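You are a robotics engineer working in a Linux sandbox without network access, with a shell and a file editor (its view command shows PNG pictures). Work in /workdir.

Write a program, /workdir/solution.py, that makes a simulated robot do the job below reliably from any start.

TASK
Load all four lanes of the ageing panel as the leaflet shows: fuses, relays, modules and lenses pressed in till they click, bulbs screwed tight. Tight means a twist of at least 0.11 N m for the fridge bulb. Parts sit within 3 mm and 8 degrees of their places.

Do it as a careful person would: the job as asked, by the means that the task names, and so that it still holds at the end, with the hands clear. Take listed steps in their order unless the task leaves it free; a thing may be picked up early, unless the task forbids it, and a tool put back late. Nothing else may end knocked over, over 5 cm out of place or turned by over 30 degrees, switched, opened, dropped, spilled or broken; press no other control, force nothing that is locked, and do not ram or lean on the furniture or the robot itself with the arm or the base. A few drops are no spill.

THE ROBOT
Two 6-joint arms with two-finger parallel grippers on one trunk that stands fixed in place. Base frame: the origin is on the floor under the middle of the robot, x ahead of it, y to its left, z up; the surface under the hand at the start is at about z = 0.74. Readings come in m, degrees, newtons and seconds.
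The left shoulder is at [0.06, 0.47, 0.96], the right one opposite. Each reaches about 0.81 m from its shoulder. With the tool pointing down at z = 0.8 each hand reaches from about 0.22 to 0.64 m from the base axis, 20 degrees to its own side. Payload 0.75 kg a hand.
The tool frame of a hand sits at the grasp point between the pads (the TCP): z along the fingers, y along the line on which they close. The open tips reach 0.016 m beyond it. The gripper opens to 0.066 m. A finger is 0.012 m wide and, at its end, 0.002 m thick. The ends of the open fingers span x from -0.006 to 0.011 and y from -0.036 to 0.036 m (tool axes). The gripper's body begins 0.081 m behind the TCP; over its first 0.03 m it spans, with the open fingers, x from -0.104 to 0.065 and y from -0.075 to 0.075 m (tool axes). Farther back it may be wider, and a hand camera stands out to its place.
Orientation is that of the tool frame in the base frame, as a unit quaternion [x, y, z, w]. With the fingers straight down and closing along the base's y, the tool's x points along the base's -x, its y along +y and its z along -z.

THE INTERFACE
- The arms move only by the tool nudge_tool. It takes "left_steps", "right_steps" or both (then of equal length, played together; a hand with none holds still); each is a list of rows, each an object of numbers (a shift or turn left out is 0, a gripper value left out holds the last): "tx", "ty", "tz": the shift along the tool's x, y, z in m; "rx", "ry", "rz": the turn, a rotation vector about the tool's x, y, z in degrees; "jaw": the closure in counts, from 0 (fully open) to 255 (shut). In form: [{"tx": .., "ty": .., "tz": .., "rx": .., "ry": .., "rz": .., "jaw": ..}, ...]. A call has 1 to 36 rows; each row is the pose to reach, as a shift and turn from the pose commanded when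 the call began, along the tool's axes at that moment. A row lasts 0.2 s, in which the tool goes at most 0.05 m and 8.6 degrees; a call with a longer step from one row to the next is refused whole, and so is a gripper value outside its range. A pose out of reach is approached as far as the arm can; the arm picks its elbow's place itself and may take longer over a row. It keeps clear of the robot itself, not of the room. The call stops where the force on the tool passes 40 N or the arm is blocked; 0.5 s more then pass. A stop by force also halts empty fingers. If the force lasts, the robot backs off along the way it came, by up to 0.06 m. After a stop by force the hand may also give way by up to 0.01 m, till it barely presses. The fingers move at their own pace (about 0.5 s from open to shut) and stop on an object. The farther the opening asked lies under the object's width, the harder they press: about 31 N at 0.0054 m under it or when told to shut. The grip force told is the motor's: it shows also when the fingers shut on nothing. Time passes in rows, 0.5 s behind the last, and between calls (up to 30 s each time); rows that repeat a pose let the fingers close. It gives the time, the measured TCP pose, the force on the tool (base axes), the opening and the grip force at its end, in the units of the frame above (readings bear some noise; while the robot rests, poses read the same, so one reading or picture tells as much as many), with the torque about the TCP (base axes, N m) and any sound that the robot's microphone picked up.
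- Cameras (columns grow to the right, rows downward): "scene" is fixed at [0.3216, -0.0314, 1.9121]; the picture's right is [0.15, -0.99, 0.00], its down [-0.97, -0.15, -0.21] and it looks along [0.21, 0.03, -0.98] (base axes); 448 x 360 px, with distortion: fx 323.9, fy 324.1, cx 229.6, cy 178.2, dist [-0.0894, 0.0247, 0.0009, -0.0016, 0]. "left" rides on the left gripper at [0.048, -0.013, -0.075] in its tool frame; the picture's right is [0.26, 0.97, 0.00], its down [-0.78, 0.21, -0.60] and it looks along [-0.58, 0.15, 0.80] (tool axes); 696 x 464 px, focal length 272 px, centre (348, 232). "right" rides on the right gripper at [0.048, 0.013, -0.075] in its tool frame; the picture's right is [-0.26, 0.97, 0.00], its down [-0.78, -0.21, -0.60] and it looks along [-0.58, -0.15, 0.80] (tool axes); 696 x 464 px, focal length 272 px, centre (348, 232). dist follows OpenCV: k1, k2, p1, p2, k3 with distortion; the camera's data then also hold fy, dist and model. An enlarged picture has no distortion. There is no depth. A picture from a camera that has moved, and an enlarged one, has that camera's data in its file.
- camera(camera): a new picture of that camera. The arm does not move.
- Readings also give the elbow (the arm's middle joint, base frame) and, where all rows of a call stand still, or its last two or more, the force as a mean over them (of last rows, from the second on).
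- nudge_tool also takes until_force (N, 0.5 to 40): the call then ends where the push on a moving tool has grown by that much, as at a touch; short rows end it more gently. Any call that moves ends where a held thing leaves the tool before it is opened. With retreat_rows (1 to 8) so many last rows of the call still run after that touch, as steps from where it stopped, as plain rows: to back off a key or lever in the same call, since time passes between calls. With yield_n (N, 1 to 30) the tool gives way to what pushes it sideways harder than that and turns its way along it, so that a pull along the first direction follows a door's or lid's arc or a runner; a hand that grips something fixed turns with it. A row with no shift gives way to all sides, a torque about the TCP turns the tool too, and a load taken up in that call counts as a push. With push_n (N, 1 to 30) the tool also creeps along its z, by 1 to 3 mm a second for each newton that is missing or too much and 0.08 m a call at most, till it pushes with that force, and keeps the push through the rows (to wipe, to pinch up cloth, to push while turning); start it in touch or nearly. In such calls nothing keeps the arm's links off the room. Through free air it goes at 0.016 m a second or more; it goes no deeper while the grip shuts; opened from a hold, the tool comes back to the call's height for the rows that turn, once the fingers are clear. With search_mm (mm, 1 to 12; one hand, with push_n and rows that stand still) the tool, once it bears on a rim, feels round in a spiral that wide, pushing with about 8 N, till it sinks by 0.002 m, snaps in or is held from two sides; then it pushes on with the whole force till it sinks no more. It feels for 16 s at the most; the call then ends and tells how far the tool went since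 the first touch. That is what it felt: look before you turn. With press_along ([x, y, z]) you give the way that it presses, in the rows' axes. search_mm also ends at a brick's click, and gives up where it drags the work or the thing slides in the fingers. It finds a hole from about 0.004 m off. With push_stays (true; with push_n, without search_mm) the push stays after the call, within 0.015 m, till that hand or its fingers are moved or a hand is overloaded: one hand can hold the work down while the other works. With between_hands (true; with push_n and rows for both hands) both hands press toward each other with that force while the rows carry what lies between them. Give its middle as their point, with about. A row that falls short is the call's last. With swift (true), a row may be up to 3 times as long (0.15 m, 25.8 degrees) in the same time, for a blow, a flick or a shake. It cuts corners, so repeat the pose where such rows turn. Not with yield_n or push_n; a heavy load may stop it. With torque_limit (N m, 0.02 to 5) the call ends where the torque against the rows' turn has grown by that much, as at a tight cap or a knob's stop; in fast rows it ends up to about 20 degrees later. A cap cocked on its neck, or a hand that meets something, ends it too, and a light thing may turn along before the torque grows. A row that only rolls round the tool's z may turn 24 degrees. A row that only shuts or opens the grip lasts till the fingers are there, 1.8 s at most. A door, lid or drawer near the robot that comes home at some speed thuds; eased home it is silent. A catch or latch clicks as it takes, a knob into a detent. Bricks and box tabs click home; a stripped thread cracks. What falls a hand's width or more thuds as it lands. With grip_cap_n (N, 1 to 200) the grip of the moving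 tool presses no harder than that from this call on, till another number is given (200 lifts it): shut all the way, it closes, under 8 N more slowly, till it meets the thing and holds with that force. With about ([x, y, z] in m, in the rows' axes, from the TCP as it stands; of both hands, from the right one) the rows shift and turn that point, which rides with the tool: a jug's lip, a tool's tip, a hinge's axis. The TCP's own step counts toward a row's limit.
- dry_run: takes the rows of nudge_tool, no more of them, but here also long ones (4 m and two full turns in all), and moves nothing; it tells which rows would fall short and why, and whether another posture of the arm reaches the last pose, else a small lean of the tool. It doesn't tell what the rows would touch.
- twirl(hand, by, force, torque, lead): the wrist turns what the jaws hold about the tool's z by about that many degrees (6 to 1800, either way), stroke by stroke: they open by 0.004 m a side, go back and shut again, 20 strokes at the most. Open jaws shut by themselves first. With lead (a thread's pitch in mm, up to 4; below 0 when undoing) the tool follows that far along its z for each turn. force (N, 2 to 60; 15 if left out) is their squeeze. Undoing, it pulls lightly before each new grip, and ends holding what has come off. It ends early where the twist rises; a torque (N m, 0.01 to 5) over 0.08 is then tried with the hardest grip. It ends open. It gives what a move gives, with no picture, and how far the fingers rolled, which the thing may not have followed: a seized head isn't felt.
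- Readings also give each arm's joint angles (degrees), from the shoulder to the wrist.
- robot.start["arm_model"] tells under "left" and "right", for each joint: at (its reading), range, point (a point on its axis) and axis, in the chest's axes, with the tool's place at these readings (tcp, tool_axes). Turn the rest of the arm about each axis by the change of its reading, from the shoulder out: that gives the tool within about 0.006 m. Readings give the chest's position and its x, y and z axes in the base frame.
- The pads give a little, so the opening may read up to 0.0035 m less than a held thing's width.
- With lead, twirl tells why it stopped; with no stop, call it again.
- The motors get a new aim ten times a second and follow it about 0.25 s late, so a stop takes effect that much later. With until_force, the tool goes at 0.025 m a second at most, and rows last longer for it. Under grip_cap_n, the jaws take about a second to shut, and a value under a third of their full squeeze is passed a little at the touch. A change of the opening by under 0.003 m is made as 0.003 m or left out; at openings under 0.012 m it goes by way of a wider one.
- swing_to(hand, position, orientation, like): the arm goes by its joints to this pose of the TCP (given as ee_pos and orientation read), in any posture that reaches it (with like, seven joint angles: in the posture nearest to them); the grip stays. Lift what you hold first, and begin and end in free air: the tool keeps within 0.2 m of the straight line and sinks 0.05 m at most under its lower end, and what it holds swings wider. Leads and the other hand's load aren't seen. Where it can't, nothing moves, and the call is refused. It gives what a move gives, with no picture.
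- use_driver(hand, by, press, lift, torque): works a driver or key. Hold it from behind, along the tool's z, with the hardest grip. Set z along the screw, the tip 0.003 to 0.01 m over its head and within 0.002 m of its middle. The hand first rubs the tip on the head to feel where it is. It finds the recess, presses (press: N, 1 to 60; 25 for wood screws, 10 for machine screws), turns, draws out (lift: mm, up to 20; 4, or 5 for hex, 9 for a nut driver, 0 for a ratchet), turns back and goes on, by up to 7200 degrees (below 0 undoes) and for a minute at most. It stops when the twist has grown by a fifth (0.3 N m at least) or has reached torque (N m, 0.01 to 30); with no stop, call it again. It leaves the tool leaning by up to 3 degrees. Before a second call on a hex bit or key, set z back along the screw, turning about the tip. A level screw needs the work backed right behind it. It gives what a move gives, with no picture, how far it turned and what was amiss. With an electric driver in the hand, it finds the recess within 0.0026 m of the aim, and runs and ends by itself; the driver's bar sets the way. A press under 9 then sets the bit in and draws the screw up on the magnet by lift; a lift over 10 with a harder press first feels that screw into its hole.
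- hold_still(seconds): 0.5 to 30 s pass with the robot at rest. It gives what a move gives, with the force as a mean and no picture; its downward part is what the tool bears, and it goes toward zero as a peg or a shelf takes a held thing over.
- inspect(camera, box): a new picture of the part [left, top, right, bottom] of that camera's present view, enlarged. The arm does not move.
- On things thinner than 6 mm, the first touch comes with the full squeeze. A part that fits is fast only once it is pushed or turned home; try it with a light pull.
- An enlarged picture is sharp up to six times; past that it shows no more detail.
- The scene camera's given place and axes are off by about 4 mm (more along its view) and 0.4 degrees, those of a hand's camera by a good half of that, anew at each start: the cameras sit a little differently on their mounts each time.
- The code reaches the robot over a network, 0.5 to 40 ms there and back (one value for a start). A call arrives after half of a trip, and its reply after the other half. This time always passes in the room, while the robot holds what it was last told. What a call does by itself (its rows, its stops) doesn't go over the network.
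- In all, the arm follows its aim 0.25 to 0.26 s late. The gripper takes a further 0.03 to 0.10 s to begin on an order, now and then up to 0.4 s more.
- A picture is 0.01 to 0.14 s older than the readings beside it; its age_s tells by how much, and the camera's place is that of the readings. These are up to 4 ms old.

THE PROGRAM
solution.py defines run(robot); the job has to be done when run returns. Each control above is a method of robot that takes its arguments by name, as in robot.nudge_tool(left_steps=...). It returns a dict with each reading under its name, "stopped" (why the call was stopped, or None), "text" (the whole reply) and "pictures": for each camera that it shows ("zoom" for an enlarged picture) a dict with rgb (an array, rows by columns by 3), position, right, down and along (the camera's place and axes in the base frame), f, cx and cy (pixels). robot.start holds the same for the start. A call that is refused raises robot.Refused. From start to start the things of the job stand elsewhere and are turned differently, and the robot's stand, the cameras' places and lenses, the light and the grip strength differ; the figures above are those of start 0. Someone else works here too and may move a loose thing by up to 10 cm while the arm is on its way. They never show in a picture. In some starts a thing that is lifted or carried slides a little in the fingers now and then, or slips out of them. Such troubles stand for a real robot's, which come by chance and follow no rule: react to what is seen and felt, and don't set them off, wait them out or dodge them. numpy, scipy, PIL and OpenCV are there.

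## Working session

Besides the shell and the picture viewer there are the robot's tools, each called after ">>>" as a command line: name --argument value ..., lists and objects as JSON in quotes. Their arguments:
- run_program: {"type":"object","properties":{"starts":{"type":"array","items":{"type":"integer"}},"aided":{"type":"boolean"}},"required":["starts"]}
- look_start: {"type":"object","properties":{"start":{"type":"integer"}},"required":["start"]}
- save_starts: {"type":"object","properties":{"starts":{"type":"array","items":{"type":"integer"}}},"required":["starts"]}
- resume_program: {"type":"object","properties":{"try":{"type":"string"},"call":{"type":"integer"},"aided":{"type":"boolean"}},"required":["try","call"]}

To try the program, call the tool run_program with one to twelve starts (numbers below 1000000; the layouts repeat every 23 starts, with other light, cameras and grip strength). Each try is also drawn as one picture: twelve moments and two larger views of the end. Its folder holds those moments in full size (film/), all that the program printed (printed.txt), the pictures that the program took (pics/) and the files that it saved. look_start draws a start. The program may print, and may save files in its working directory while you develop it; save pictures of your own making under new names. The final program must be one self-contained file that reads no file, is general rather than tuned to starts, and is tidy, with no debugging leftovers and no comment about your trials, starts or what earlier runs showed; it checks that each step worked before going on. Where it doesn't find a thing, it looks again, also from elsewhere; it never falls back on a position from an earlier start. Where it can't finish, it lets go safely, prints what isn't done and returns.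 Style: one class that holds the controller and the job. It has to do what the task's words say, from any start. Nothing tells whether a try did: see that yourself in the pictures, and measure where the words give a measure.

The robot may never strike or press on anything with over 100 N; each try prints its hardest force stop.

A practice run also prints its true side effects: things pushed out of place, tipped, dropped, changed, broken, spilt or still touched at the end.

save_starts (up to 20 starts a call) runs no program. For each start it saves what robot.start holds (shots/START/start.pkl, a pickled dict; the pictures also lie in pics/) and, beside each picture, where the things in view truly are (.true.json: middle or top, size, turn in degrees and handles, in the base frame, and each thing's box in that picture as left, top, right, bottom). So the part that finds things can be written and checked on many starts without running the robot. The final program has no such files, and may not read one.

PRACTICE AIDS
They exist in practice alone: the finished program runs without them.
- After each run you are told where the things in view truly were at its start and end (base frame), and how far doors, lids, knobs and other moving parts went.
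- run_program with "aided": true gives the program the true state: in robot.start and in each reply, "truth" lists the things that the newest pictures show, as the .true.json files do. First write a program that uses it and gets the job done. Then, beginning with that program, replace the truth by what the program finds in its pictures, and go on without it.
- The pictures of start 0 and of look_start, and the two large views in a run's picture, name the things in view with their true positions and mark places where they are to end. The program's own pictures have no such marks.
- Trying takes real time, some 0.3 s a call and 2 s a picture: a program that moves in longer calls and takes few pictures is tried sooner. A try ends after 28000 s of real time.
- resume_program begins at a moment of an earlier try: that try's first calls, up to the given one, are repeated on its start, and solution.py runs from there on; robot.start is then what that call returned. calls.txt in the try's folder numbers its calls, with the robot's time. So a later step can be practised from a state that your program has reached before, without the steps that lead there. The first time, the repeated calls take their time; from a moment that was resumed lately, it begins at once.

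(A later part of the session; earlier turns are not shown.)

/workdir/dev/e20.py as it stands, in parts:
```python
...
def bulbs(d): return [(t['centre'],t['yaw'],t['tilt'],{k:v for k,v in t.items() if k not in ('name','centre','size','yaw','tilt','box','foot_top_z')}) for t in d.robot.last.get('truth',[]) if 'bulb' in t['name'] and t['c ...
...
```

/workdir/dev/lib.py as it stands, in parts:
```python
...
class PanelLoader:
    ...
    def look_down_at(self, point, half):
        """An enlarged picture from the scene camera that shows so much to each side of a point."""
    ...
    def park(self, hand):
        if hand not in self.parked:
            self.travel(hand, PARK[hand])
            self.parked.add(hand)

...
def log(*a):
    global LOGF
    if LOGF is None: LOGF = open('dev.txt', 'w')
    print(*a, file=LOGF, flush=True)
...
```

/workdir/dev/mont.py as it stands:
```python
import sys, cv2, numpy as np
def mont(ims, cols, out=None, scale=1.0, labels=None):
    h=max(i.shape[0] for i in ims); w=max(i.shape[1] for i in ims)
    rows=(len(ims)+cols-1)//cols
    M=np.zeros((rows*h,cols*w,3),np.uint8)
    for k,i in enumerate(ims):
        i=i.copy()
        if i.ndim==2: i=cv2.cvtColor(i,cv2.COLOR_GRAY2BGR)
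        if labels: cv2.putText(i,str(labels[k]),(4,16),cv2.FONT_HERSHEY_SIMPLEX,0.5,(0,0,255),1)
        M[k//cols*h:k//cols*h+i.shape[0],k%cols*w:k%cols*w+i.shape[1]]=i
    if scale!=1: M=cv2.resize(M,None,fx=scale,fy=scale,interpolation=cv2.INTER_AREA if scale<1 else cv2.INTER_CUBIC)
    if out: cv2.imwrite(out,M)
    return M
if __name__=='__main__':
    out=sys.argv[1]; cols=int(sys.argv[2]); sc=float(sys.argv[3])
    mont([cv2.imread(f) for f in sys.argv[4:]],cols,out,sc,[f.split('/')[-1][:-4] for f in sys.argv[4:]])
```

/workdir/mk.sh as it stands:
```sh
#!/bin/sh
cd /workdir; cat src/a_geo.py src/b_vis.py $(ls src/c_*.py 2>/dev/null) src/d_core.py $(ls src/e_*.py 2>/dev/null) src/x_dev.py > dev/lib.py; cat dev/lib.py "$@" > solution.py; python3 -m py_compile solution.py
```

```bash
cd /workdir && cat src/e_job.py
```

```text
    # ------------------------------------------------------------ finding the parts

    def things(self, but=None):
        """Shapes and poses of the panel, the racks and the parts that aren't in a hand."""
        parts = [(part.kind.shape, part.T) for part in self.parts if part is not but and part is not self.held]
        return [(self.panel_shape, self.panel_pose()), *self.racks, *parts]

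    def on_panel(self, point):
        return (np.abs(apply(inv(self.panel_pose()), point)[:2]) < [0.112, 0.16]).all()

    def detect(self, view, centre=None, half=np.inf):
        """The parts that a view shows standing on the table, within so far of a point."""
        fits, fixed = [], [(self.panel_shape, self.panel_pose())]
        for kind in KINDS:
            for uv in patches(view, kind)[:12]:
                p = on_level(view, uv[None], TABLE_Z + 1.3 * kind.rests[0].height)[0]
                inside = centre is None or np.abs(p - centre)[:2].max() < half
                if inside and over_table(p) and not self.on_panel(p) and ((uv > 20) & (uv < view.size - 20)).all():
                    fits.append(examine(view, kind, uv, [way for way in kind.rests if way.R[2, 2] > 0.9], fixed))
        return [found for found in fits if found and found.share > 0.5 and found.score > 0.9]

    def overviews(self):
        """Batches of fits: from the scene camera, then from one stand of a hand's camera after another."""
        for hand in SIDE:
            self.travel(hand, ASIDE[hand])
            self.parked.add(hand)
        tiles = [np.array([x, y, TABLE_Z]) for x in (0.32, 0.52, 0.72) for y in (-0.6, -0.4, -0.2, 0, 0.2, 0.4)]
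        yield [found for p in tiles for found in self.detect(self.look_down_at(p, 0.15), p, 0.115)]
        for hand, stands in LOOKOUTS.items():
            for stand in stands:
                self.travel(hand, stand, JAW_SPAN)
                yield self.detect(self.look(hand))
            self.park(hand)

    def survey(self):
        """Finds the loose parts anew, looking on from elsewhere while some are missing."""
        fixed, fits = [part for part in self.parts if part.socket is not None], []
        for batch in self.overviews():
            fits += batch
            self.parts = list(fixed)
            for found in sorted(fits, key=lambda found: -found.score):
                known = [part.T for part in self.parts] + [T for kind, T in self.mirages if kind is found.kind]
                wanted = sum(step.count(found.kind) for step in LEAFLET)
                if (sum(part.kind is found.kind for part in self.parts) < wanted
                        and all(np.linalg.norm((T - found.T)[:2, 3]) > 0.02 for T in known)):
                    self.parts.append(Record(kind=found.kind, T=found.T, rack=found.rack, socket=None, home=False))
            if len(self.parts) == sum(map(len, LEAFLET)):
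                break
        for part in self.parts:
            if part.rack and all(np.linalg.norm((T - part.T)[:2, 3]) > 0.02 for _, T in self.racks):
                self.racks.append((part.rack, part.T))

    def find_again(self, view, part):
        """Improves a loose part's pose from a hand's camera; false if it isn't there."""
        tilt = 0
        if self.on_panel(part.T[:3, 3]):
            self.sight(view, "panel", in_camera(view, self.things()[1:]))
            tilt = 2
        spread = spread_at(pose(p=part.T[:3, 3]), (4, 4, 1.3), (tilt, tilt, 0 if is_round(part.kind, part.T) else 5))
        found = lay_part(view, part.kind, part.T, spread, self.things(but=part))
        self.note("find", part, found, part.T)
        if found.share < 0.4 or found.score < 0.7:
            return False
        part.T = found.T
        return True

    def find_held(self, view, hand, slack=1.0):
        """Improves the held part's pose in the tool's frame."""
        part, at = self.held, self.hand_pose(hand)
        T = at @ part.T
        spread = spread_at(pose(at[:3, :3], T[:3, 3]), (slack, 0.4, slack), (0.8, 2.5 * slack, 0.8))
        found = lay_part(view, part.kind, T, spread, self.things())
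        self.note("held", part, found, T)
        if found.share > 0.35:
            part.T = inv(at) @ found.T
        return found

    # ------------------------------------------------------------ choosing grasps

    def seat(self, kind, lane):
        return pose(p=kind.seat + [0, LANES[lane] * MM, 0])

    def holds(self, kind, T, heights, wanted=True):
        """For each hand and grasp: what it costs to hold a part at this pose, and the part's best turn for it."""
        costs = np.full((len(SIDE), len(kind.grasps), len(kind.turns)), np.inf)
        for k, turn in enumerate(kind.turns):
            tools = T @ turn @ kind.grasps
            fitting = (np.abs(tools[:, 2, 1]) < 0.13) & (tools[:, 2, 2] < -0.48) & (tools[:, 2, 0] < 0.35)
            for h, g in np.argwhere(fitting & np.broadcast_to(wanted, costs.shape[:2])):
                hand, at, width = list(SIDE)[h], tools[g], kind.widths[g]
                cost = awkwardness(self.joints_for(hand, at))
                if cost < np.inf:
                    cost = max(cost, awkwardness(self.joints_for(hand, shifted(at, 0.03 * UP))))
                if cost < np.inf:
                    room = clearance(heights, hand_points(width, width + GAP), at)
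                    lean = np.arcsin(-at[2, 0]) / DEG
                    costs[h, g, k] = (cost + ((lean - 15) / 28) ** 2 + width / 0.03 + max(0, 1 - room / (3 * MM))
                                      if room > 0 else np.inf)
        return Record(T=T, cost=costs.min(2), turn=costs.argmin(2), socket=None)

    def stations(self, part, lane, heights, tumble):
        """Poses in which a part may be put down to be taken anew, each with its socket if it is one."""
        kind, others = part.kind, [other for other in self.parts if other is not part]
        if kind in (FUSE, BULB):
            taken = [lane] + [other.socket for other in others if other.kind is kind]
            for socket in set(range(len(LANES))) - set(taken):
                yield shifted(self.panel_pose() @ self.seat(kind, socket), kind.perch * UP), socket
        spots = [np.array([x, y, 0]) for x, y in STATIONS]
        around = np.c_[grid(*[np.linspace(-0.045, 0.045, 13)] * 2), np.zeros(169)]
        spots = [p for p in spots if height_at(heights, p + around).max() < TABLE_Z + MM][:3]
        for p in spots:
            for way in kind.rests:
                if way.rack is None and (tumble or way.R[2, 2] > 0.9 and kind is not FUSE):
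                    for yaw in np.arange(0, 360, 30):
                        yield pose(rz(yaw * DEG) @ way.R, p + (TABLE_Z + way.height) * UP), None

    def plan(self, part, lane):
        """The first carry of the cheapest way from where a part lies to its seat."""
        kind, heights = part.kind, relief(self.things(but=part))
        start = self.holds(kind, part.T, heights)
        goal = self.holds(kind, self.panel_pose() @ self.seat(kind, lane), heights)
        goal.socket, goal.rest = lane, 0.0
        stops, best = [goal], (start.cost + goal.cost).min()
        for tumble in (False, True):
            if best < (np.inf if tumble else 2 * REGRASP):
                break
            stops = [goal]
            for T, socket in self.stations(part, lane, heights, tumble):
                stops.append(self.holds(kind, T, heights, tumble | np.isfinite(start.cost) | np.isfinite(goal.cost)))
                stops[-1].socket, stops[-1].rest = socket, np.inf
            costs, rests = np.array([stop.cost for stop in stops]), np.array([stop.rest for stop in stops])
            for _ in range(3 if tumble else 1):
                onward = (costs + rests[:, None, None]).min(0)
                rests[1:] = (costs[1:] + onward).min((1, 2)) + REGRASP
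            for stop, rest in zip(stops, rests):
                stop.rest = rest
            best = (start.cost + costs + rests[:, None, None]).min()
        if best == np.inf:
            return None
        stop = min(stops, key=lambda stop: (start.cost + stop.cost).min() + stop.rest)
        h, g = np.unravel_index((start.cost + stop.cost).argmin(), start.cost.shape)
        return Record(part=part, hand=list(SIDE)[h], grasp=kind.grasps[g], width=kind.widths[g], cost=best,
                      turn=kind.turns[start.turn[h, g]], to=stop.T @ kind.turns[stop.turn[h, g]], socket=stop.socket)

    # ------------------------------------------------------------ handling

    def holding(self, carry):
        return abs(self.opening(carry.hand) - carry.width + 0.001) < 0.004

    def pick(self, carry):
        """Takes a part and lifts it; false if it wasn't there or didn't stay in the fingers."""
        hand, part = carry.hand, carry.part
        for other in set(SIDE) - {hand}:
            self.park(other)
        top = apply(part.T, np.vstack(part.kind.shape.ends))[:, 2].max()
        T = part.T @ carry.turn @ carry.grasp
        self.travel(hand, shifted(T, (top - apply(T, TIP)[2] + 0.016) * UP), min(carry.width + GAP, JAW_SPAN))
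        if not self.find_again(self.look(hand), part):
            return False
        T = part.T @ carry.turn @ carry.grasp
        self.move(hand, shifted(T, (self.hand_pose(hand) - T)[2, 3] * UP), shifted(T, 2 * MM * UP), step=0.006)
        self.align(hand, T, TIP, 1.2 * MM, 0.8 * MM)
        self.set_jaws(hand, 0, grip_cap_n=BULB_GRIP if part.kind is BULB else 200)
        if not self.holding(carry):
            return False
        lying = inv(self.hand_pose(hand)) @ part.T @ carry.turn
        pitch = rotvec(lying[:3, :3] @ carry.grasp[:3, :3])[1]
        part.T = pose(ry(pitch) @ carry.grasp[:3, :3].T, lying[:3, 3] * [1, 0, 1])
        self.held, part.rack, part.socket = part, None, None
        self.find_held(self.look(hand), hand)
        self.rise(hand, 0.028 if part.kind is BULB else 0.015)
        return self.holding(carry)

    def release(self, carry):
        """Lets go and lifts the hand clear."""
        hand, part = carry.hand, self.held
        self.relax(hand)
        part.T, self.held = self.hand_pose(hand) @ part.T, None
        self.set_jaws(hand, min(carry.width + GAP, JAW_SPAN))
        top = apply(part.T, np.vstack(part.kind.shape.ends))[:, 2].max()
        self.rise(hand, top - apply(self.hand_pose(hand), TIP)[2] + 0.015)

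    def put_down(self, carry):
        """Sets the held part on the table."""
        hand, part = carry.hand, self.held
        self.travel(hand, shifted(carry.to @ inv(part.T), 0.012 * UP))
        if not self.holding(carry):
            return False
        self.find_held(self.look(hand), hand, 2)
        over = shifted(carry.to @ inv(part.T), 0.005 * UP)
        self.move(hand, over, step=0.005)
        height = self.poise(hand, carry.to @ inv(part.T), part.T[:3, 3], 4 * MM)
        self.lower(hand, part.T[:3, 3], height + 2 * MM, 1)
        self.release(carry)
        part.T = pose(carry.to[:3, :3], np.r_[part.T[:2, 3], carry.to[2, 3]])
        return self.find_again(self.look(hand), part)

    def measure(self, carry, slack=1.0):
        """From one picture: where the held part sits in the hand, and where its seat lies."""
        hand, part = carry.hand, self.held
        view = self.look(hand)
        others = in_camera(view, self.things()[1:] + [(part.kind.shape, self.hand_pose(hand) @ part.T)])
        found = self.sight(view, "panel", others)
        self.find_held(view, hand, slack)
        panel = view.T @ found.T if found else self.panel_pose()
        seat = panel @ self.seat(part.kind, carry.socket)
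        return min((seat @ turn for turn in part.kind.turns), key=lambda T: np.abs(T - carry.to)[:3, :3].sum())

    def land(self, carry, offset):
        """Sets the held part down in its socket with a light push; returns how it lies there, from its seat."""
        hand, part, kind = carry.hand, self.held, self.held.kind
        seat = self.measure(carry)
        foot, T = apply(part.T, -kind.half[2] * UP), shifted(seat @ inv(part.T), kind.rim * UP + offset)
        height = self.poise(hand, T, foot, 0.6 * MM)
        self.lower(hand, foot, height + kind.rim - kind.perch + 0.5 * MM, 1.5)
        off = log6(inv(self.measure(carry)) @ self.hand_pose(hand) @ part.T)
        self.note("off", off)
        return off

    def insert(self, carry, press):
        """Brings the held part into its socket and, if asked, presses it till it clicks."""
        hand, part, kind = carry.hand, self.held, self.held.kind
        seat = self.panel_pose() @ pose(carry.to[:3, :3], self.seat(kind, carry.socket)[:3, 3])
        self.travel(hand, shifted(seat @ inv(part.T), (kind.rim + 0.014) * UP))
        for attempt in range(8):
            if not self.holding(carry):
                return False
            if attempt == 0 or self.held_off(carry, seat):
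                seat = self.measure(carry, 2)
                self.move(hand, shifted(seat @ inv(part.T), (kind.rim + 0.004) * UP), step=0.005)
            off = self.land(carry, np.zeros(3))
            entered = off[2] < kind.rim - 1.5 * MM or (np.abs(off[:2]) < (0.8 if press else 1.6) * MM).all()
            if entered and (not press or self.press(hand, part.T[:3, 3], off[2])):
                return True
            self.relax(hand)
            height = (self.hand_pose(hand) @ part.T - seat)[2, 3]
            self.lift(hand, part.T[:3, 3], max(kind.rim - height, 0) + 0.004)
        return False

    def held_off(self, carry, seat):
        off = log6(inv(seat) @ self.hand_pose(carry.hand) @ self.held.T)
        return np.abs(off[:2]).max() > 4 * MM or np.abs(off[3:]).max() > 2.5 * DEG

    def press(self, hand, point, depth):
        """Pushes a point on the tool straight down, harder and harder, till a click is heard."""
        q, J = self.read_joints(hand), self.point_jacobian(hand, point)
        down = np.linalg.solve(J.T @ J + 0.01 ** 2 * np.eye(6), -J[2] * depth)
        start, T = q + FRICTION * np.eye(6)[1], self.hand_pose(hand)
        self.drift[hand] *= 0
        for low, high in ((2, 12), (12, 20), (20, 27), (27, 33)):
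            aims = [start + down * min(force / 12, 1) - J[2] * force / STIFFNESS for force in np.linspace(low, high, 6)]
            reply = self.drive(hand, aims[1:] + aims[-1:])
            self.note("pressed", high, -self.miss_of(hand, T, point))
            if "snap" in reply["text"] or "click" in reply["text"]:
                return True
            if reply["stopped"]:
                break
        return False

    def is_home(self, hand, part):
        """Looks whether a part that was let go lies in its seat, and how far over it."""
        view = self.look(hand)
        found = self.sight(view, "panel", in_camera(view, self.things()[1:]))
        seat = (view.T @ found.T if found else self.panel_pose()) @ self.seat(part.kind, part.socket)
        seat = min((seat @ turn for turn in part.kind.turns), key=lambda T: np.abs(T - part.T)[:3, :3].sum())
        found = lay_part(view, part.kind, seat, spread_at(seat, (0.5, 0.5, 2), (3, 3, 1)), self.things(but=part))
        self.note("home", part, found, seat)
        part.T = found.T
        return log6(inv(seat) @ found.T)

    def install(self, kind, lane):
        """Gets one part into its seat."""
        for _ in range(6):
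            loose = [part for part in self.parts if part.kind is kind and not part.home]
            loose.sort(key=lambda part: (part.socket is None, np.linalg.norm(part.T[:2, 3] - STATIONS[0])))
            carry = next(filter(None, (self.plan(part, lane) for part in loose)), None)
            self.note("plan", carry)
            if carry is None or not self.pick(carry):
                return False
            part = carry.part
            if carry.socket is None:
                self.put_down(carry)
                continue
            if not self.insert(carry, carry.socket == lane and kind is not BULB):
                return False
            if carry.socket != lane:
                self.release(carry)
                part.socket = carry.socket
                continue
            if kind is BULB:
                return carry
            self.release(carry)
            part.socket, part.home = lane, True
            self.is_home(carry.hand, part)
            return True
```

```bash
cd /workdir && cat src/x_dev.py dev/e19.py dev/e20.py dev/e14.py dev/sum.sh dev/embed.py
```

```text
# ================= development only
import pickle, time, os
np.set_printoptions(precision=3, suppress=True, linewidth=220)
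LOGF = None
VIEWS = []
def log(*a):
    global LOGF
    if LOGF is None: LOGF = open('dev.txt', 'w')
    print(*a, file=LOGF, flush=True)
def md(v): return (np.asarray(v) / mm_deg(1, 1)).round(2)
def extra(r):
    skip = ('left', 'right', 'chest', 'time')
    return ' / '.join(l for l in r['text'].split('\n') if not l.startswith(skip) or 'joints allow' not in l and ':' not in l[:24])
class Spy:
    def __init__(s, robot): s.r = robot; s.start = robot.start; s.Refused = robot.Refused; s.n = 0
    def __getattr__(s, name):
        def f(**k):
            r = getattr(s.r, name)(**k); s.n += 1; s.last = r
            if name not in ('camera', 'inspect'):
                h = k.get('hand') or ('left' if 'left_steps' in k else 'right')
                o = {a: (np.round(b, 3).tolist() if isinstance(b, list) else b) for a, b in k.items() if 'steps' not in a and a not in ('hand', 'position', 'orientation', 'like')}
                log('   #%d' % s.n, name[:2], h[0], len(k.get(h + '_steps', [])), o or '', 't', r['time'], 'p', *(np.array(r[h + '_ee_pos']) * 1e3).round(1), 'F', *np.round(r[h + '_force']).astype(int), 'M', *r[h + '_moment'], 'w', round(r[h + '_grip_width'] * 1e3, 1), r[h + '_grip_force'], extra(r))
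            return r
        return f
class Dev(PanelLoader):
    def __init__(s, robot): super().__init__(Spy(robot))
    def look(s, camera, window=None):
        v = super().look(camera, window); v.n = s.robot.n
        VIEWS.append({k: a for k, a in vars(v).items() if k not in ('rgb', 'fingers', 'tones')} | {'opening': s.opening(camera) if camera in SIDE else 0, 'tag': getattr(s, 'tag', ''), 'truth': s.robot.last.get('truth')})
        return v
    def sight(s, view, thing, others=()):
        g = s.expected(view, thing)[0]; f = super().sight(view, thing, others)
        if f: VIEWS[-1].setdefault('fits', []).append(Record(edge=f.edge))
        log('   sight', view.n, thing, None if f is None else ('%.2f %d' % (f.share, f.count), md(log6(f.T @ inv(g)))))
        return f
    def note(s, what, *a):
        if what in ('find', 'held', 'home'):
            p, f, T = a; log('  ', what, p.kind.name, '%.2f %.2f' % (f.share, f.like), md(np.r_[(f.T - T)[:3, 3], rotvec(f.T[:3, :3] @ T[:3, :3].T)]), 'at', (f.T[:3, 3] * 1e3).round(1), [(t['centre'], t['yaw'], t['tilt']) for t in VIEWS[-1]['truth'] or [] if p.kind.name in t['name'] and np.linalg.norm(t['centre'] - f.T[:3, 3]) < 0.022] or '')
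            VIEWS[-1].setdefault('fits', []).append(Record(edge=f.edge))
        elif what == 'plan':
            c = a[0]
            if c is None: return log('PLAN none')
            ang = lambda T: 'yaw %.0f lean %.0f q %s' % (np.arctan2(-T[0, 1], T[1, 1]) / DEG, np.arcsin(-T[2, 0]) / DEG, (s.joints_for(c.hand, T) / DEG).round().astype(int).tolist())
            log('PLAN', c.part.kind.name, c.hand, 'cost %.1f' % c.cost, 'from', c.part.T[:3, 3], ang(c.part.T @ c.turn @ c.grasp), 'to', c.socket, c.to[:3, 3], ang(c.to @ c.grasp))
        else: log('  ', what, *[md(x) if isinstance(x, np.ndarray) and x.shape == (6,) else x for x in a])
    def save(s):
        pickle.dump(dict(views=VIEWS, errors=s.errors, cov=s.covariance, sightings=s.sightings, parts=[dict(vars(p), kind=KINDS.index(p.kind), rack=p.rack is not None) for p in s.parts]), open('state.pkl', 'wb'))
    def begin(s, hands=SIDE):
        for h in SIDE: s.swing(h, ASIDE[h]); s.parked.add(h)
        s.sight(s.look_down_at(PANEL_GUESS[:3, 3], 0.19), 'panel')
        for h in hands:
            s.calibrate(h); s.swing(h, ASIDE[h])
        log('errors', s.errors / SPREAD, 'sd', np.sqrt(np.diag(s.covariance)) / SPREAD); log('panel', log6(s.panel_pose()) * 1e3)
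    def lag(s, h):
        q = s.read_joints(h); return ((q - ik(h, s.aim[h]) - sag(h, q)) / DEG).round(2)
    def truth(s, name):
        return [t for t in s.robot.start['truth'] if t['name'] == name]

def run(robot):
    d=Dev(robot)
    try: go(d)
    finally: d.save()
def go(d):
    restore(d); d.swing('right',shifted(d.hand_pose('right'),0.04*UP)); d.swing('left',ASIDE['left']); d.parked.add('left')
    log('=====')
    part=min([p for p in d.parts if p.kind is BULB],key=lambda p:p.T[1,3])
    carry=d.plan(part,3); d.note('plan',carry); hand=carry.hand; kind=BULB
    log('pick',d.pick(carry))
    seat = d.panel_pose() @ pose(carry.to[:3, :3], d.seat(kind, carry.socket)[:3, 3])
    d.travel(hand, shifted(seat @ inv(part.T), (kind.rim + 0.014) * UP))
    seat=d.measure(carry,2)
    d.move(hand, shifted(seat @ inv(part.T), (kind.rim + 0.004) * UP), step=0.005)
    seat=d.measure(carry)
    foot, T = apply(part.T, -kind.half[2] * UP), shifted(seat @ inv(part.T), (kind.rim-0.003) * UP)
    h=d.poise(hand,T,foot,1*MM); d.lower(hand,foot,h,0)
    off=lambda: log6(inv(seat)@d.hand_pose(hand)@part.T)
    log('off',md(off()))
    for z in (10,6,3,0,-3):
        d.move(hand,shifted(seat@inv(part.T),z*MM*UP),step=0.002); log('off',z,md(off()),d.lag(hand))
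    seat=d.measure(carry); log('off',md(off()))
    d.release(carry); part.socket=carry.socket
    log(md(d.is_home(hand,part)))
    d.look(hand,[200,0,500,200])
def twist(d,h): return round(float(np.dot(d.reading[h+'_moment'],d.hand_pose(h)[:3,2])),2)
def bulbs(d): return [(t['centre'],t['yaw'],t['tilt'],{k:v for k,v in t.items() if k not in ('name','centre','size','yaw','tilt','box','foot_top_z')}) for t in d.robot.last.get('truth',[]) if 'bulb' in t['name'] and t['centre'][1]<0.05]
def go(d):
    restore(d); hand='left'; part=[p for p in d.parts if p.kind is BULB and p.socket==0][0]
    d.swing(hand,shifted(d.hand_pose(hand),0.008*UP)); log('=====')
    lean=50; hi,lo=-15,-63; axis=apply(d.panel_pose(),d.seat(BULB,0)[:3,3]); z=part.T[2,3]
    G=lambda yaw,z: grasp(np.r_[axis[:2],z+BULB_WAIST],yaw,lean,BULB_PAST)
    d.move(hand,G(hi,z+0.03),G(hi,z),step=0.008)
    for k in range(26):
        m=d.align(hand,G(hi,z),TIP,1.5*MM,2.5*MM,tries=3)
        v=d.look(hand); T=pose(p=np.r_[axis[:2],z]); f=lay_part(v,BULB,T,spread_at(T,(0.6,0.6,2),(1,1,0)),d.things(but=part)); z=f.T[2,3]
        log('S',k,'z %.2f'%((z-axis[2])*1e3),'share %.2f'%f.share,md(log6(inv(T)@f.T)),bulbs(d))
        d.set_jaws(hand,0,grip_cap_n=12); t0=twist(d,hand)
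        now=d.hand_pose(hand); A=pose(p=axis)
        way=[shifted(A@pose(rz(-a*DEG))@inv(A)@now,-(0.002+0.003*a/360)*UP) for a in np.linspace(0,hi-lo,10)]
        d.follow(hand,[d.joints_for(hand,T) for T in way+way[-1:]])
        log('T',t0,twist(d,hand),'miss',md(d.miss_of(hand,way[-1],TIP)),d.lag(hand),d.reading['left_grip_force'],d.reading['left_grip_width'])
        d.set_jaws(hand,0.036)
        d.move(hand,*[G(y,z) for y in np.linspace(lo,hi,5)[1:]])
    d.rise(hand,0.04); d.look(hand); log(bulbs(d)); d.park(hand); d.look_down_at(axis,0.08); log(bulbs(d))
def go(d):
    d.begin(); d.survey(); log([(p.kind.name,p.T[:2,3].round(3).tolist()) for p in d.parts])
    for step in LEAFLET[:4]:
        for lane in (2,0):
            log('=====',step[lane].name,lane)
            if not d.install(step[lane],lane):
                print('failed',step[lane].name,lane)
                if d.held: return
#!/bin/sh
# condensed log of a run directory (default: the last)
R=${1:-$(ls -d /workdir/runs/* | tail -1)}
python3 - $R <<'P'
import sys,re
al=[];n=''
for l in open(sys.argv[1]+'/dev.txt').read().split('=====',1)[-1].split('\n'):
    l=re.sub(r' +',' ',l.strip()).replace('[ ','[')
    if l.startswith('#'):
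        n=l.split()[0]
        m=re.search(r' w [\d.]+ [\d.]+ (.+)',l)
        if m: print(n,re.search(r't [\d.]+',l).group(),re.search(r'F [-\d ]+',l).group(),m.group(1).replace('; the commanded pose is now the measured one','').replace('tool went since the first touch','went')[:170])
        continue
    if l.startswith('al '): al.append(l[3:]); continue
    if al: print(n,'al',len(al)-1,al[0].split(']')[0][:20],'->',al[-1]); al=[]
    if l.startswith('sight') and 'None' not in l or l.startswith('held') and float(re.search(r'\d\.\d\d',l).group())>0.55 and max(abs(float(x)) for x in re.search(r'\[([^\]]*)\]',l).group(1).split())<1: continue
    print(n,re.sub(r' q \[[^\]]*\]','',l)[:170])
P
import sys,base64,zlib; sys.path.insert(0,'/workdir/dev')
from rv import *
S=pickle.load(open(find(sys.argv[1])+'/state.pkl','rb')); S['views']=[]
print('import base64,zlib\nOLD=pickle.loads(zlib.decompress(base64.b64decode(%r)))'%base64.b64encode(zlib.compress(pickle.dumps(S))))
print('''def restore(d):
    d.errors=OLD['errors']; d.covariance=OLD['cov']; d.sightings=OLD['sightings']
    for p in OLD.get('parts',[]):
        p=Record(**p); p.kind=KINDS[p.kind]; p.rack=p.kind.rests[0].rack if p.rack else None; d.parts.append(p)
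        if p.rack: d.racks.append((p.rack,p.T))
        if p.T[2,3]<0.3: d.held=p
''')
```

View /workdir/start0/pics/000_scene.png

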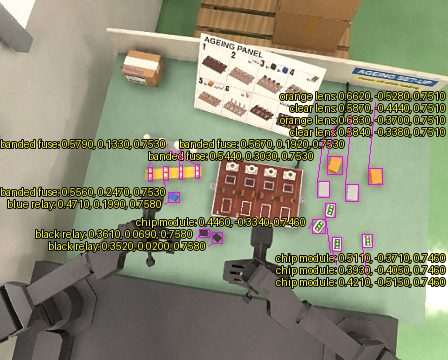

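```bash
cd /workdir && ls runs/031_start0 runs/031_start0/film && tail -5 runs/031_start0/calls.txt && python3 - <<'E'
import re
s=open('dev/e20.py').read()
s=s.replace("; d.park(hand); d.look_down_at(axis,0.08); log(bulbs(d))","; d.park(hand)")
open('dev/e20.py','w').write(s)
E
python3 dev/embed.py 31 > dev/old.py && ./mk.sh dev/old.py dev/e20.py && tail -20 runs/031_start0/dev.txt | cut -c1-220
```

```text
runs/031_start0:
calls.txt
dev.txt
film
film.png
pics
printed.txt
solution.py
state.pkl

runs/031_start0/film:
00_427s.png
01_427s.png
02_427s.png
03_450s.png
04_450s.png
05_450s.png
06_450s.png
07_450s.png
08_450s.png
09_472s.png
10_472s.png
11_472s.png
315 468.9 s nudge_tool
316 469.9 s nudge_tool
317 471.6 s nudge_tool
318 471.6 s camera
319 472.0 s inspect
off [-1.57  0.42 15.83  0.03 -1.02  0.29]
   #18 nu l 5  t 461.1 p 607.2 4.1 832.4 F -10 9 2 M -0.12 -0.15 -0.05 w 23.8 13.7 
off 10 [ 0.46 -0.27 13.41 -0.07  0.07  0.05] [ 0.09 -0.97 -0.11  0.23  0.47 -0.19]
   #19 nu l 5  t 462.7 p 607.2 4.5 826.8 F 0 0 4 M 0.13 0.14 0.04 w 23.8 13.8 
off 6 [ 0.36  0.17  7.81  0.01 -0.18  0.08] [ 0.11 -1.02 -0.38  0.03  0.21  0.01]
   #20 nu l 4  t 464.0 p 607.3 4.5 826.7 F -6 6 6 M 0.09 0.08 0.02 w 23.8 13.7 
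off 3 [ 0.52  0.27  7.71  0.06 -0.38  0.11] [ 0.15 -1.37  0.08 -0.54  0.16  0.51]
   #21 nu l 5  t 465.5 p 608.0 3.7 826.3 F -11 10 7 M 0.22 0.15 0.12 w 23.5 13.3 
off 0 [ 1.65 -0.02  7.35  0.12 -0.68 -0.16] [ 0.12 -1.48  0.56 -0.48  0.06  0.15]
   #22 nu l 7  t 467.5 p 608.5 3.6 826.2 F -12 11 8 M 0.26 0.14 0.07 w 23.5 13.4 
off -3 [ 2.17  0.14  7.24  0.06 -0.8   0.05] [ 0.14 -1.67  0.44 -0.66  0.28  0.1 ]
   sight 23 panel ('0.75 672', array([-0.32, -0.38, -0.13, -0.07,  0.06,  0.14]))
   held bulb 0.59 0.07 [-1.66  0.93  0.53  0.14 -0.62  0.27] at [609.5   2.5 807.1] 
off [ 0.26 -0.06  8.02  0.55 -1.28  0.31]
   #24 nu l 2  t 468.9 p 608.3 3.6 826.3 F 0 0 0 M -0.06 -0.22 -0.05 w 23.5 13.3 
   #25 nu l 1  t 469.9 p 608.8 3.2 826.9 F 7 -6 -2 M 0.07 0.12 0.04 w 36.5 0.0 
   #26 nu l 6  t 471.6 p 607.9 2.7 862.8 F 2 -2 -5 M -0.11 -0.15 -0.08 w 36.5 0.0 
   sight 27 panel ('0.83 600', array([-0.91, -0.33, -0.28,  0.01,  0.05,  0.22]))
   home bulb 0.81 0.57 [-0.08 -0.1   7.91  0.1   0.41 -0.15] at [609.1   2.3 807.1] 
[-0.04 -0.09  7.91 -0.12  0.4  -0.16]
```

>>> resume_program --try "031_start0" --call 319 --aided true

```text
start 0: the program ran to its end; ended at 735 s after 174 calls; force stops 0; side effects: none; picture: runs/033_start0/film.png
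truly, at the start (base frame, m): banded fuse middle [0.544, 0.303, 0.753], turned 12.0 degrees; banded fuse middle [0.556, 0.247, 0.753], turned 12.0 degrees; banded fuse middle [0.567, 0.192, 0.753], turned 12.0 degrees; banded fuse middle [0.579, 0.133, 0.753], turned 12.0 degrees; blue relay middle [0.349, 0.263, 0.758], turned -117.0 degrees; black relay middle [0.361, 0.069, 0.758], turned -86.0 degrees; black relay middle [0.352, 0.02, 0.758], turned -123.0 degrees; blue relay middle [0.471, 0.199, 0.758], turned -109.0 degrees; chip module middle [0.446, -0.334, 0.746], turned -121.0 degrees; chip module middle [0.511, -0.371, 0.746], turned -100.0 degrees; chip module middle [0.393, -0.405, 0.746], turned -88.0 degrees; chip module middle [0.421, -0.515, 0.746], turned -80.0 degrees; clear lens middle [0.584, -0.338, 0.751], turned -86.0 degrees; orange lens middle [0.683, -0.37, 0.751], turned -106.0 degrees; clear lens middle [0.587, -0.444, 0.751], turned -91.0 degrees; orange lens middle [0.662, -0.528, 0.751], turned -76.0 degrees
truly, at the end (base frame, m): banded fuse middle [0.544, 0.304, 0.753], turned 12.0 degrees; banded fuse middle [0.556, 0.247, 0.753], turned 12.0 degrees; banded fuse middle [0.521, 0.005, 0.775], turned -90.0 degrees; banded fuse middle [0.521, -0.135, 0.775], turned -90.0 degrees; blue relay middle [0.349, 0.263, 0.758], turned -117.0 degrees; black relay middle [0.361, 0.069, 0.758], turned -86.0 degrees; black relay middle [0.562, -0.135, 0.782], turned -91.0 degrees; blue relay middle [0.561, 0.004, 0.783], turned -90.0 degrees; chip module middle [0.446, -0.334, 0.746], turned -121.0 degrees; chip module middle [0.511, -0.371, 0.746], turned -100.0 degrees; chip module middle [0.393, -0.405, 0.746], turned -88.0 degrees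; chip module middle [0.421, -0.515, 0.746], turned -80.0 degrees; clear lens middle [0.469, -0.135, 0.776], turned -90.0 degrees; orange lens middle [0.683, -0.37, 0.751], turned -106.0 degrees; clear lens middle [0.469, 0.005, 0.776], turned -90.0 degrees; orange lens middle [0.662, -0.528, 0.751], turned -76.0 degrees
```

```bash
cd /workdir && grep -v '^   #' runs/033_start0/dev.txt | grep -v '^   al' | cut -c1-250; grep '^   #' runs/033_start0/dev.txt | sed -n 1,30p | cut -c1-200
```

```text
=====
S 0 z -0.35 share 0.39 [ 0.46 -0.27 -8.16  0.23 -0.64  0.  ] []
T 0.0 0.05 miss [ 0.61  0.25 -2.6   0.15  0.2   0.17] [ 0.13 -1.29  0.92  0.24 -0.34 -0.39] 10.8 0.0235
S 1 z -3.90 share 0.12 [ 0.63  2.11 -3.55 -2.51  0.21  0.  ] []
T 0.02 0.09 miss [ 0.07  0.89 -1.92  0.05  0.45  0.6 ] [ 0.08 -1.07  0.45 -0.07 -0.09 -0.35] 9.1 0.0235
S 2 z -4.87 share 0.06 [ 1.16  2.33 -0.97 -1.93  0.59  0.  ] []
T 0.07 0.11 miss [ 0.21  0.87 -2.06  0.05  0.73 -0.02] [ 0.34 -1.56  1.31  0.2  -1.03 -0.67] 9.5 0.0241
S 3 z -9.41 share 0.15 [ 0.51  1.2  -4.54 -3.27 -0.12  0.  ] []
T -0.02 0.14 miss [ 0.2   0.37 -2.29  0.03  0.55  0.41] [ 0.14 -1.24  0.82  0.29 -0.38 -0.89] 11.4 0.0235
S 4 z -13.84 share 0.14 [ 0.58  2.4  -4.43 -0.2   0.27  0.  ] []
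T 0.03 0.09 miss [-0.09  0.45 -1.81 -0.12  0.4   0.26] [ 0.16 -1.16  0.65 -0.38 -0.34 -0.21] 9.6 0.0241
S 5 z -20.71 share 0.16 [ 1.31  1.86 -6.87  0.29  0.52 -0.  ] []
T -0.0 0.12 miss [ 0.26  0.53 -1.98 -0.1   0.58  0.26] [ 0.29 -1.26  0.93 -0.14 -0.53 -0.3 ] 11.7 0.0235
S 6 z -22.09 share 0.10 [ 0.1   2.23 -1.38 -1.03  0.4   0.  ] []
T -0.04 0.1 miss [-0.71  2.59 -5.61  0.44  0.63  0.21] [ 0.26 -1.32  0.47  0.09 -0.48 -0.1 ] 9.5 0.0232
S 7 z -22.09 share 0.07 [ 0.01  1.59  0.   -0.98  0.25 -0.  ] []
T -0.03 -0.07 miss [-1.22  3.83 -6.17  0.68  0.54 -0.03] [ 0.32 -0.98 -0.13  0.08 -0.44  0.23] 10.4 0.0223
S 8 z -24.94 share 0.05 [ 0.13  1.79 -2.85 -1.55 -0.01  0.  ] []
T 0.04 0.02 miss [-0.62  3.26 -6.71  0.63  0.46 -0.17] [ 0.33 -1.43  0.39  0.32 -0.56  0.04] 10.2 0.0235
S 9 z -21.99 share 0.05 [-0.3  -0.98  2.96  1.04 -0.72 -0.  ] []
T -0.21 0.03 miss [-0.91  3.92 -8.68  0.2   1.28  0.79] [ 0.21 -1.52 -0.35 -0.16 -0.25 -0.3 ] 11.5 0.022
S 10 z -21.72 share 0.05 [-0.4  -1.76  0.27  1.44 -0.33  0.  ] []
T -0.11 -0.0 miss [-1.09  3.95 -8.01  0.84  0.68  0.01] [ 0.28 -1.32  0.15  0.59 -0.6  -0.24] 11.0 0.0226
S 11 z -22.69 share 0.05 [-0.12  1.77 -0.97 -1.56  0.21  0.  ] []
T 0.03 0.06 miss [-1.15  3.36 -7.92  0.53  1.11  0.14] [ 0.37 -1.47  0.58  0.47 -0.78 -0.68] 10.6 0.0232
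S 12 z -22.66 share 0.07 [ 0.85  2.58  0.03 -2.08  0.78 -0.  ] []
T -0.09 0.14 miss [-1.73  3.78 -8.39  0.51  1.02  0.52] [ 0.26 -1.17 -0.39  0.18 -0.06 -0.53] 10.7 0.0226
S 13 z -22.84 share 0.05 [ 0.22  1.98 -0.18 -1.73  0.37  0.  ] []
T -0.02 -0.0 miss [-1.04  3.42 -6.95  0.55  0.82 -0.02] [ 0.35 -1.3   0.36  0.2  -0.75 -0.2 ] 11.4 0.0226
S 14 z -23.23 share 0.07 [-0.11  1.76 -0.4  -1.92  0.23  0.  ] []
T -0.03 -0.04 miss [-0.92  2.24 -6.22  0.4   0.47  0.29] [ 0.17 -1.1   0.18 -0.01 -0.16  0.  ] 12.1 0.0232
S 15 z -23.42 share 0.08 [-0.51 -2.22 -0.19  1.95 -0.1   0.  ] []
T 0.05 -0.01 miss [-1.26  3.85 -7.8   0.96  0.5  -0.26] [ 0.31 -1.47  0.49  0.36 -0.9   0.23] 10.8 0.0229
S 16 z -23.57 share 0.00 [-0.1  -0.95 -0.15  0.72  0.41 -0.  ] []
T 0.08 0.06 miss [-0.77  3.33 -7.64  0.57  0.52  0.02] [ 0.3  -1.33  0.22 -0.09 -0.4   0.29] 9.9 0.0235
S 17 z -23.56 share 0.00 [-0.11 -0.51  0.01  0.62  0.31 -0.  ] []
T -0.01 -0.01 miss [-0.81  3.   -7.67  0.93  0.32 -0.26] [ 0.26 -1.43  0.39  0.67 -0.57 -0.19] 9.5 0.0235
S 18 z -23.78 share 0.00 [-0.11 -0.66 -0.21  0.7   0.34  0.  ] []
T -0.08 0.07 miss [-1.69  4.   -8.42  0.84  0.88  0.27] [ 0.27 -1.29 -0.17  0.4  -0.46 -0.26] 12.8 0.0232
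S 19 z -23.96 share 0.00 [-0.08 -0.14 -0.18  0.04  0.2  -0.  ] []
T -0.05 0.01 miss [-1.17  2.97 -8.38  0.77  0.67 -0.01] [ 0.24 -1.49  0.48  0.53 -0.6  -0.32] 12.4 0.0238
S 20 z -24.25 share 0.00 [-0.01  0.28 -0.3  -0.28  0.29 -0.  ] []
T -0.1 0.02 miss [-0.97  2.73 -8.66  0.53  0.87  0.43] [ 0.21 -1.65  0.36  0.31 -0.52 -0.48] 10.5 0.0238
S 21 z -24.54 share 0.00 [-0.07 -0.19 -0.29  0.24  0.21 -0.  ] []
T -0.02 0.1 miss [-1.28  4.32 -8.16  0.59  1.18  0.06] [ 0.4  -1.57  0.36  0.13 -1.14 -0.35] 10.6 0.0223
S 22 z -24.26 share 0.00 [ 0.05  1.01  0.28 -0.81  0.18  0.  ] []
T -0.21 0.06 miss [-1.19  3.7  -8.23  0.83  0.76  0.27] [ 0.26 -1.6   0.12  0.51 -0.54 -0.36] 11.4 0.0241
S 23 z -24.44 share 0.03 [-0.01 -0.1  -0.18  0.05  0.52 -0.  ] []
T -0.21 -0.0 miss [-0.92  3.62 -8.24  0.63  1.35  0.88] [-0.13 -1.46  0.5   0.77 -0.47 -1.27] 11.8 0.0232
S 24 z -24.89 share 0.00 [-0.09 -0.34 -0.45  0.28  0.24 -0.  ] []
T -0.04 -0.03 miss [-1.04  3.6  -7.82  0.88  0.97  0.16] [ 0.26 -1.82  0.88  1.12 -1.01 -0.84] 11.4 0.0238
S 25 z -24.89 share 0.03 [ 0.12  0.43 -0.   -0.67  0.86  0.  ] []
T -0.1 -0.09 miss [-1.23  3.02 -8.49  0.87  0.68 -0.29] [-0.04 -1.77  0.68  0.72 -0.98 -0.08] 11.0 0.0235
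[]
   #1 sw l 0  t 472.8 p 606.8 4.8 861.8 F 2 -1 -4 M -0.05 -0.14 0.01 w 36.5 0.1 
   #2 nu l 8  t 474.9 p 605.7 3.9 827.4 F -2 4 3 M 0.02 0.1 0.13 w 36.5 0.0 
   #4 nu l 1 {'grip_cap_n': 12} t 476.7 p 605.3 3.9 826.7 F 0 1 3 M 0.04 0.03 0.03 w 24.1 9.4 
   #5 nu l 11  t 479.9 p 604.5 7.3 822.0 F -8 5 1 M -0.01 -0.15 0.07 w 23.5 10.8 
   #6 nu l 1  t 480.8 p 604.6 7.2 822.1 F -10 6 3 M -0.11 -0.06 0.14 w 35.7 0.1 
   #7 nu l 11  t 483.6 p 607.2 3.5 822.1 F -7 10 4 M -0.14 -0.02 -0.11 w 35.7 0.0 
   #8 nu l 2  t 484.5 p 607.8 4.2 822.0 F 2 -3 2 M 0.09 0.11 0.06 w 35.7 0.0 
   #9 nu l 2  t 485.4 p 607.7 4.0 821.2 F -4 4 3 M 0.05 -0.03 -0.01 w 35.7 0.0 
   #11 nu l 1 {'grip_cap_n': 12} t 486.9 p 607.0 3.6 820.9 F -6 8 2 M -0.09 -0.13 -0.09 w 23.8 10.3 
   #12 nu l 11  t 489.7 p 606.0 5.2 815.5 F -8 3 2 M 0.01 -0.24 0.12 w 23.5 9.1 
   #13 nu l 1  t 490.6 p 606.3 4.7 816.6 F -2 1 2 M 0.14 0.08 -0.12 w 35.7 0.0 
   #14 nu l 13  t 493.7 p 606.2 3.3 817.8 F -8 9 4 M -0.09 -0.12 -0.15 w 35.7 0.1 
   #15 nu l 2  t 494.7 p 606.4 3.0 818.0 F 3 -2 1 M 0.03 0.1 0.17 w 35.7 0.0 
   #16 nu l 2  t 495.6 p 606.2 3.2 817.0 F -5 7 3 M 0.11 -0.01 0.06 w 35.7 0.0 
   #18 nu l 1 {'grip_cap_n': 12} t 497.1 p 606.6 3.6 816.0 F -2 2 3 M 0.16 -0.02 0.09 w 24.1 9.6 
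   #19 nu l 11  t 499.9 p 605.4 5.4 810.8 F -8 4 3 M 0.08 -0.22 0.11 w 24.1 9.5 
   #20 nu l 1  t 500.8 p 606.2 6.3 809.6 F -10 6 4 M -0.05 -0.13 0.11 w 36.0 0.0 
   #21 nu l 11  t 503.5 p 606.8 3.1 816.6 F -3 4 2 M -0.14 0.0 -0.09 w 36.0 0.1 
   #23 nu l 1 {'grip_cap_n': 12} t 505.0 p 606.5 3.4 816.1 F -4 5 1 M -0.11 0.05 -0.11 w 23.5 12.0 
   #24 nu l 11  t 507.7 p 605.3 5.9 811.1 F -9 6 2 M 0.1 -0.24 0.1 w 23.5 11.4 
   #25 nu l 1  t 508.7 p 605.5 6.1 811.3 F -3 1 1 M 0.02 0.0 -0.02 w 36.5 0.1 
   #26 nu l 11  t 511.4 p 606.9 3.3 813.6 F -9 9 3 M -0.08 -0.08 -0.12 w 36.5 0.0 
   #27 nu l 2  t 512.3 p 606.8 2.4 812.8 F 2 -2 2 M 0.1 0.09 0.11 w 36.5 0.1 
   #28 nu l 2  t 513.3 p 607.6 6.4 809.5 F 0 -2 1 M 0.05 0.02 0.04 w 36.5 0.1 
   #29 nu l 2  t 514.2 p 606.9 3.4 809.6 F 3 -4 0 M 0.06 0.13 0.16 w 36.5 0.1 
   #31 nu l 1 {'grip_cap_n': 12} t 515.9 p 606.4 3.4 809.3 F -5 5 3 M 0.1 0.01 0.06 w 24.1 10.4 
   #32 nu l 11  t 518.6 p 605.6 5.9 803.9 F -13 7 3 M 0.04 -0.21 0.11 w 24.1 9.6 
   #33 nu l 1  t 519.8 p 606.0 5.4 805.1 F 0 -1 1 M 0.08 0.1 -0.11 w 36.0 0.0 
   #34 nu l 12  t 522.7 p 606.0 1.4 808.0 F -7 10 4 M -0.18 0.01 -0.12 w 36.0 0.1 
   #35 nu l 2  t 523.6 p 605.6 2.3 807.1 F -4 4 1 M -0.1 -0.08 -0.15 w 36.0 0.1 
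```

View /workdir/runs/033_start0/film.png

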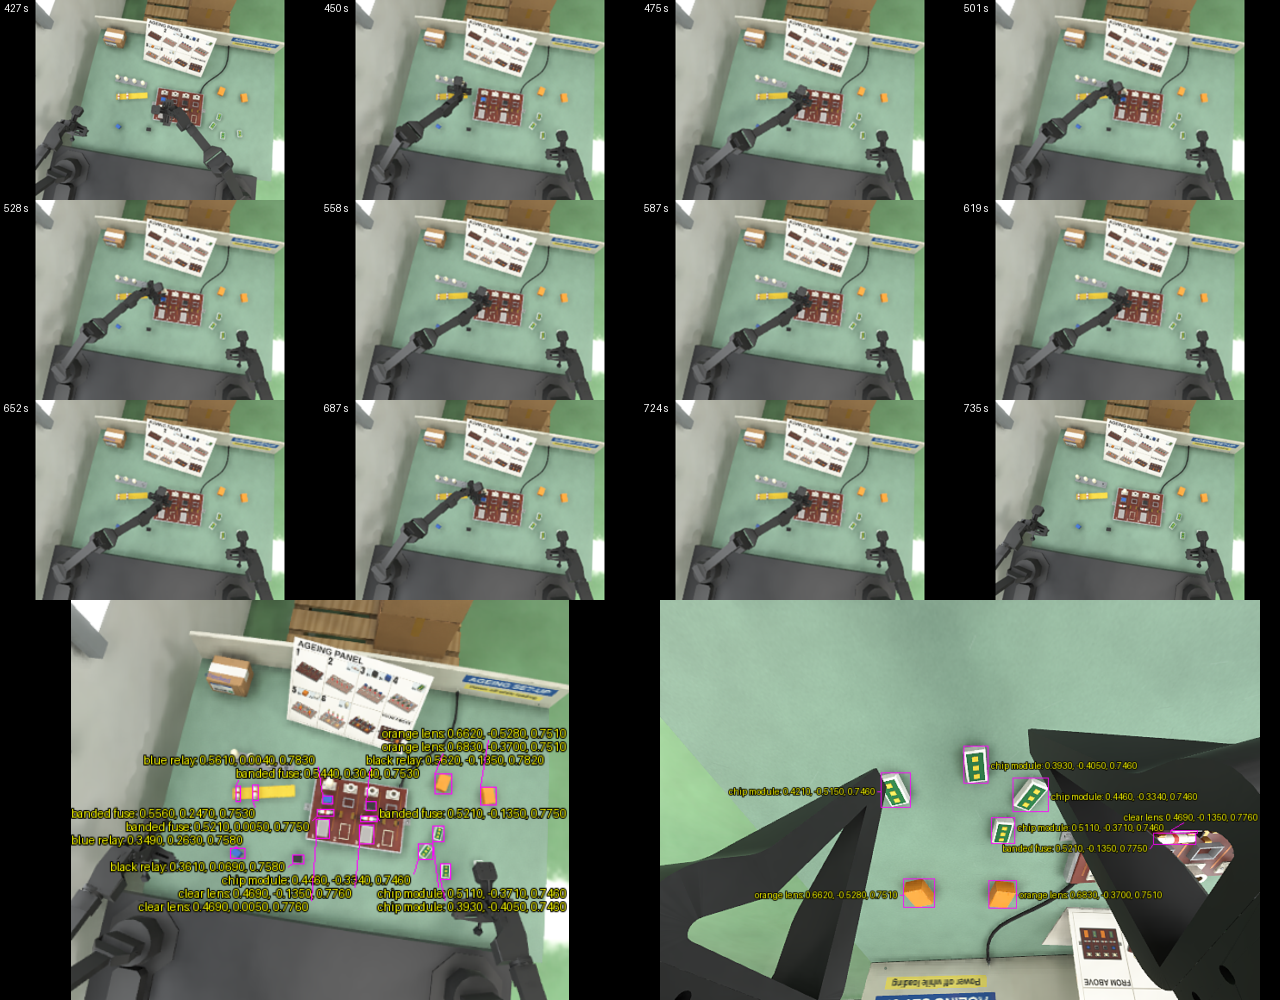

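```bash
cd /workdir && ls runs/033_start0/pics | head -40; cat dev/rv.py | head -40; cat dev/ov.py
```

```text
361_zoom.json
361_zoom.png
365_left.json
365_left.png
372_left.json
372_left.png
379_left.json
379_left.png
385_left.json
385_left.png
393_left.json
393_left.png
399_left.json
399_left.png
406_left.json
406_left.png
411_left.json
411_left.png
417_left.json
417_left.png
426_left.json
426_left.png
431_left.json
431_left.png
437_left.json
437_left.png
445_left.json
445_left.png
450_left.json
450_left.png
456_left.json
456_left.png
463_left.json
463_left.png
469_left.json
469_left.png
475_left.json
475_left.png
482_left.json
482_left.png
import sys,glob,os; sys.path.insert(0,os.path.dirname(__file__))
from lib import *
from mont import mont
def find(run):
    if os.path.isdir(str(run)): return run
    if run in('last',None): return sorted(glob.glob('/workdir/runs/*'))[-1]
    a=str(run).split(':'); return sorted(glob.glob('/workdir/runs/%03d_*%s'%(int(a[0]),'start'+a[1] if len(a)>1 else '')))[-1]
class Fake:
    def __init__(s): s.start=pickle.load(open('/workdir/shots/0/start.pkl','rb'))
def load(run):
    R=find(run); S=pickle.load(open(R+'/state.pkl','rb')); fs=sorted(glob.glob(R+'/pics/*.png'),key=lambda f:int(os.path.basename(f).split('_')[0])); fs=fs[len(fs)-len(S["views"]):]
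    d=PanelLoader(Fake()); d.errors=S['errors']; d.covariance=S['cov']; d.sightings=S['sightings']; d.V={}; d.S=S
    for v,f in zip(S['views'],fs): v=Record(**v); v.file=f; d.V[v.n]=v
    return d
def get(d,n,final=True):
    v=Record(**vars(d.V[n])); v.rgb=cv2.imread(v.file)[...,::-1].astype(np.float32)
    v.fingers=[(finger_model(v.opening),inv(d.mount(v.camera)))] if v.camera in SIDE else []
    if final: v.T=d.camera_pose(v)[0]
    v.tones=balance(v)
    return v
def draw(view,res,scale=1):
    im=np.clip(view.rgb[...,::-1],0,255).astype(np.uint8).copy()
    if scale!=1: im=cv2.resize(im,None,fx=scale,fy=scale,interpolation=cv2.INTER_CUBIC)
    for r in res:
        uv=(r.edge.uv+0.5)*scale-0.5
        for p,h in zip(uv,getattr(r.edge,'hit',np.zeros(len(uv)))):
            cv2.circle(im,(int(p[0]*16),int(p[1]*16)),14,(255,255,0) if h else (255,0,255),-1,cv2.LINE_AA,4)
    return im
if __name__=='__main__':
    # rv.py run cols scale [crop] n n n
    d=load(sys.argv[1]); a=sys.argv[4:]; crop=a and a[0]=='c'; a=a[1:] if crop else a; ims=[]; ns=[]
    for n in map(int,a):
        n=min(d.V,key=lambda k:abs(k-n-0.1)); im=cv2.imread(d.V[n].file); ns.append(n)
        if crop and d.V[n].camera in SIDE: im=im[40:340,148:548]
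        ims.append(im)
    mont(ims,int(sys.argv[2]),'/workdir/v/a.png',float(sys.argv[3]),ns)
import sys; sys.path.insert(0,'/workdir/dev')
from rv import *
# ov.py run cols scale crop(x0,y0,x1,y1) calls: pictures with the fitted outlines
d=load(sys.argv[1]); cols=int(sys.argv[2]); sc=float(sys.argv[3]); c=[int(v) for v in sys.argv[4].split(',')]; ims=[]; ns=[]
for n in map(int,sys.argv[5:]):
    n=min(d.V,key=lambda k:abs(k-n-0.1)); v=get(d,n); im=draw(v,getattr(v,'fits',[])[-1:],sc); ns.append(n)
    ims.append(im[int(c[1]*sc):int(c[3]*sc),int(c[0]*sc):int(c[2]*sc)])
mont(ims,cols,'/workdir/v/a.png',1,ns)
```

```bash
cd /workdir && python3 dev/ov.py 33 3 1.2 148,0,548,340 3 10 17 22 30 36 60 120 171
```

```text
(no output)
```

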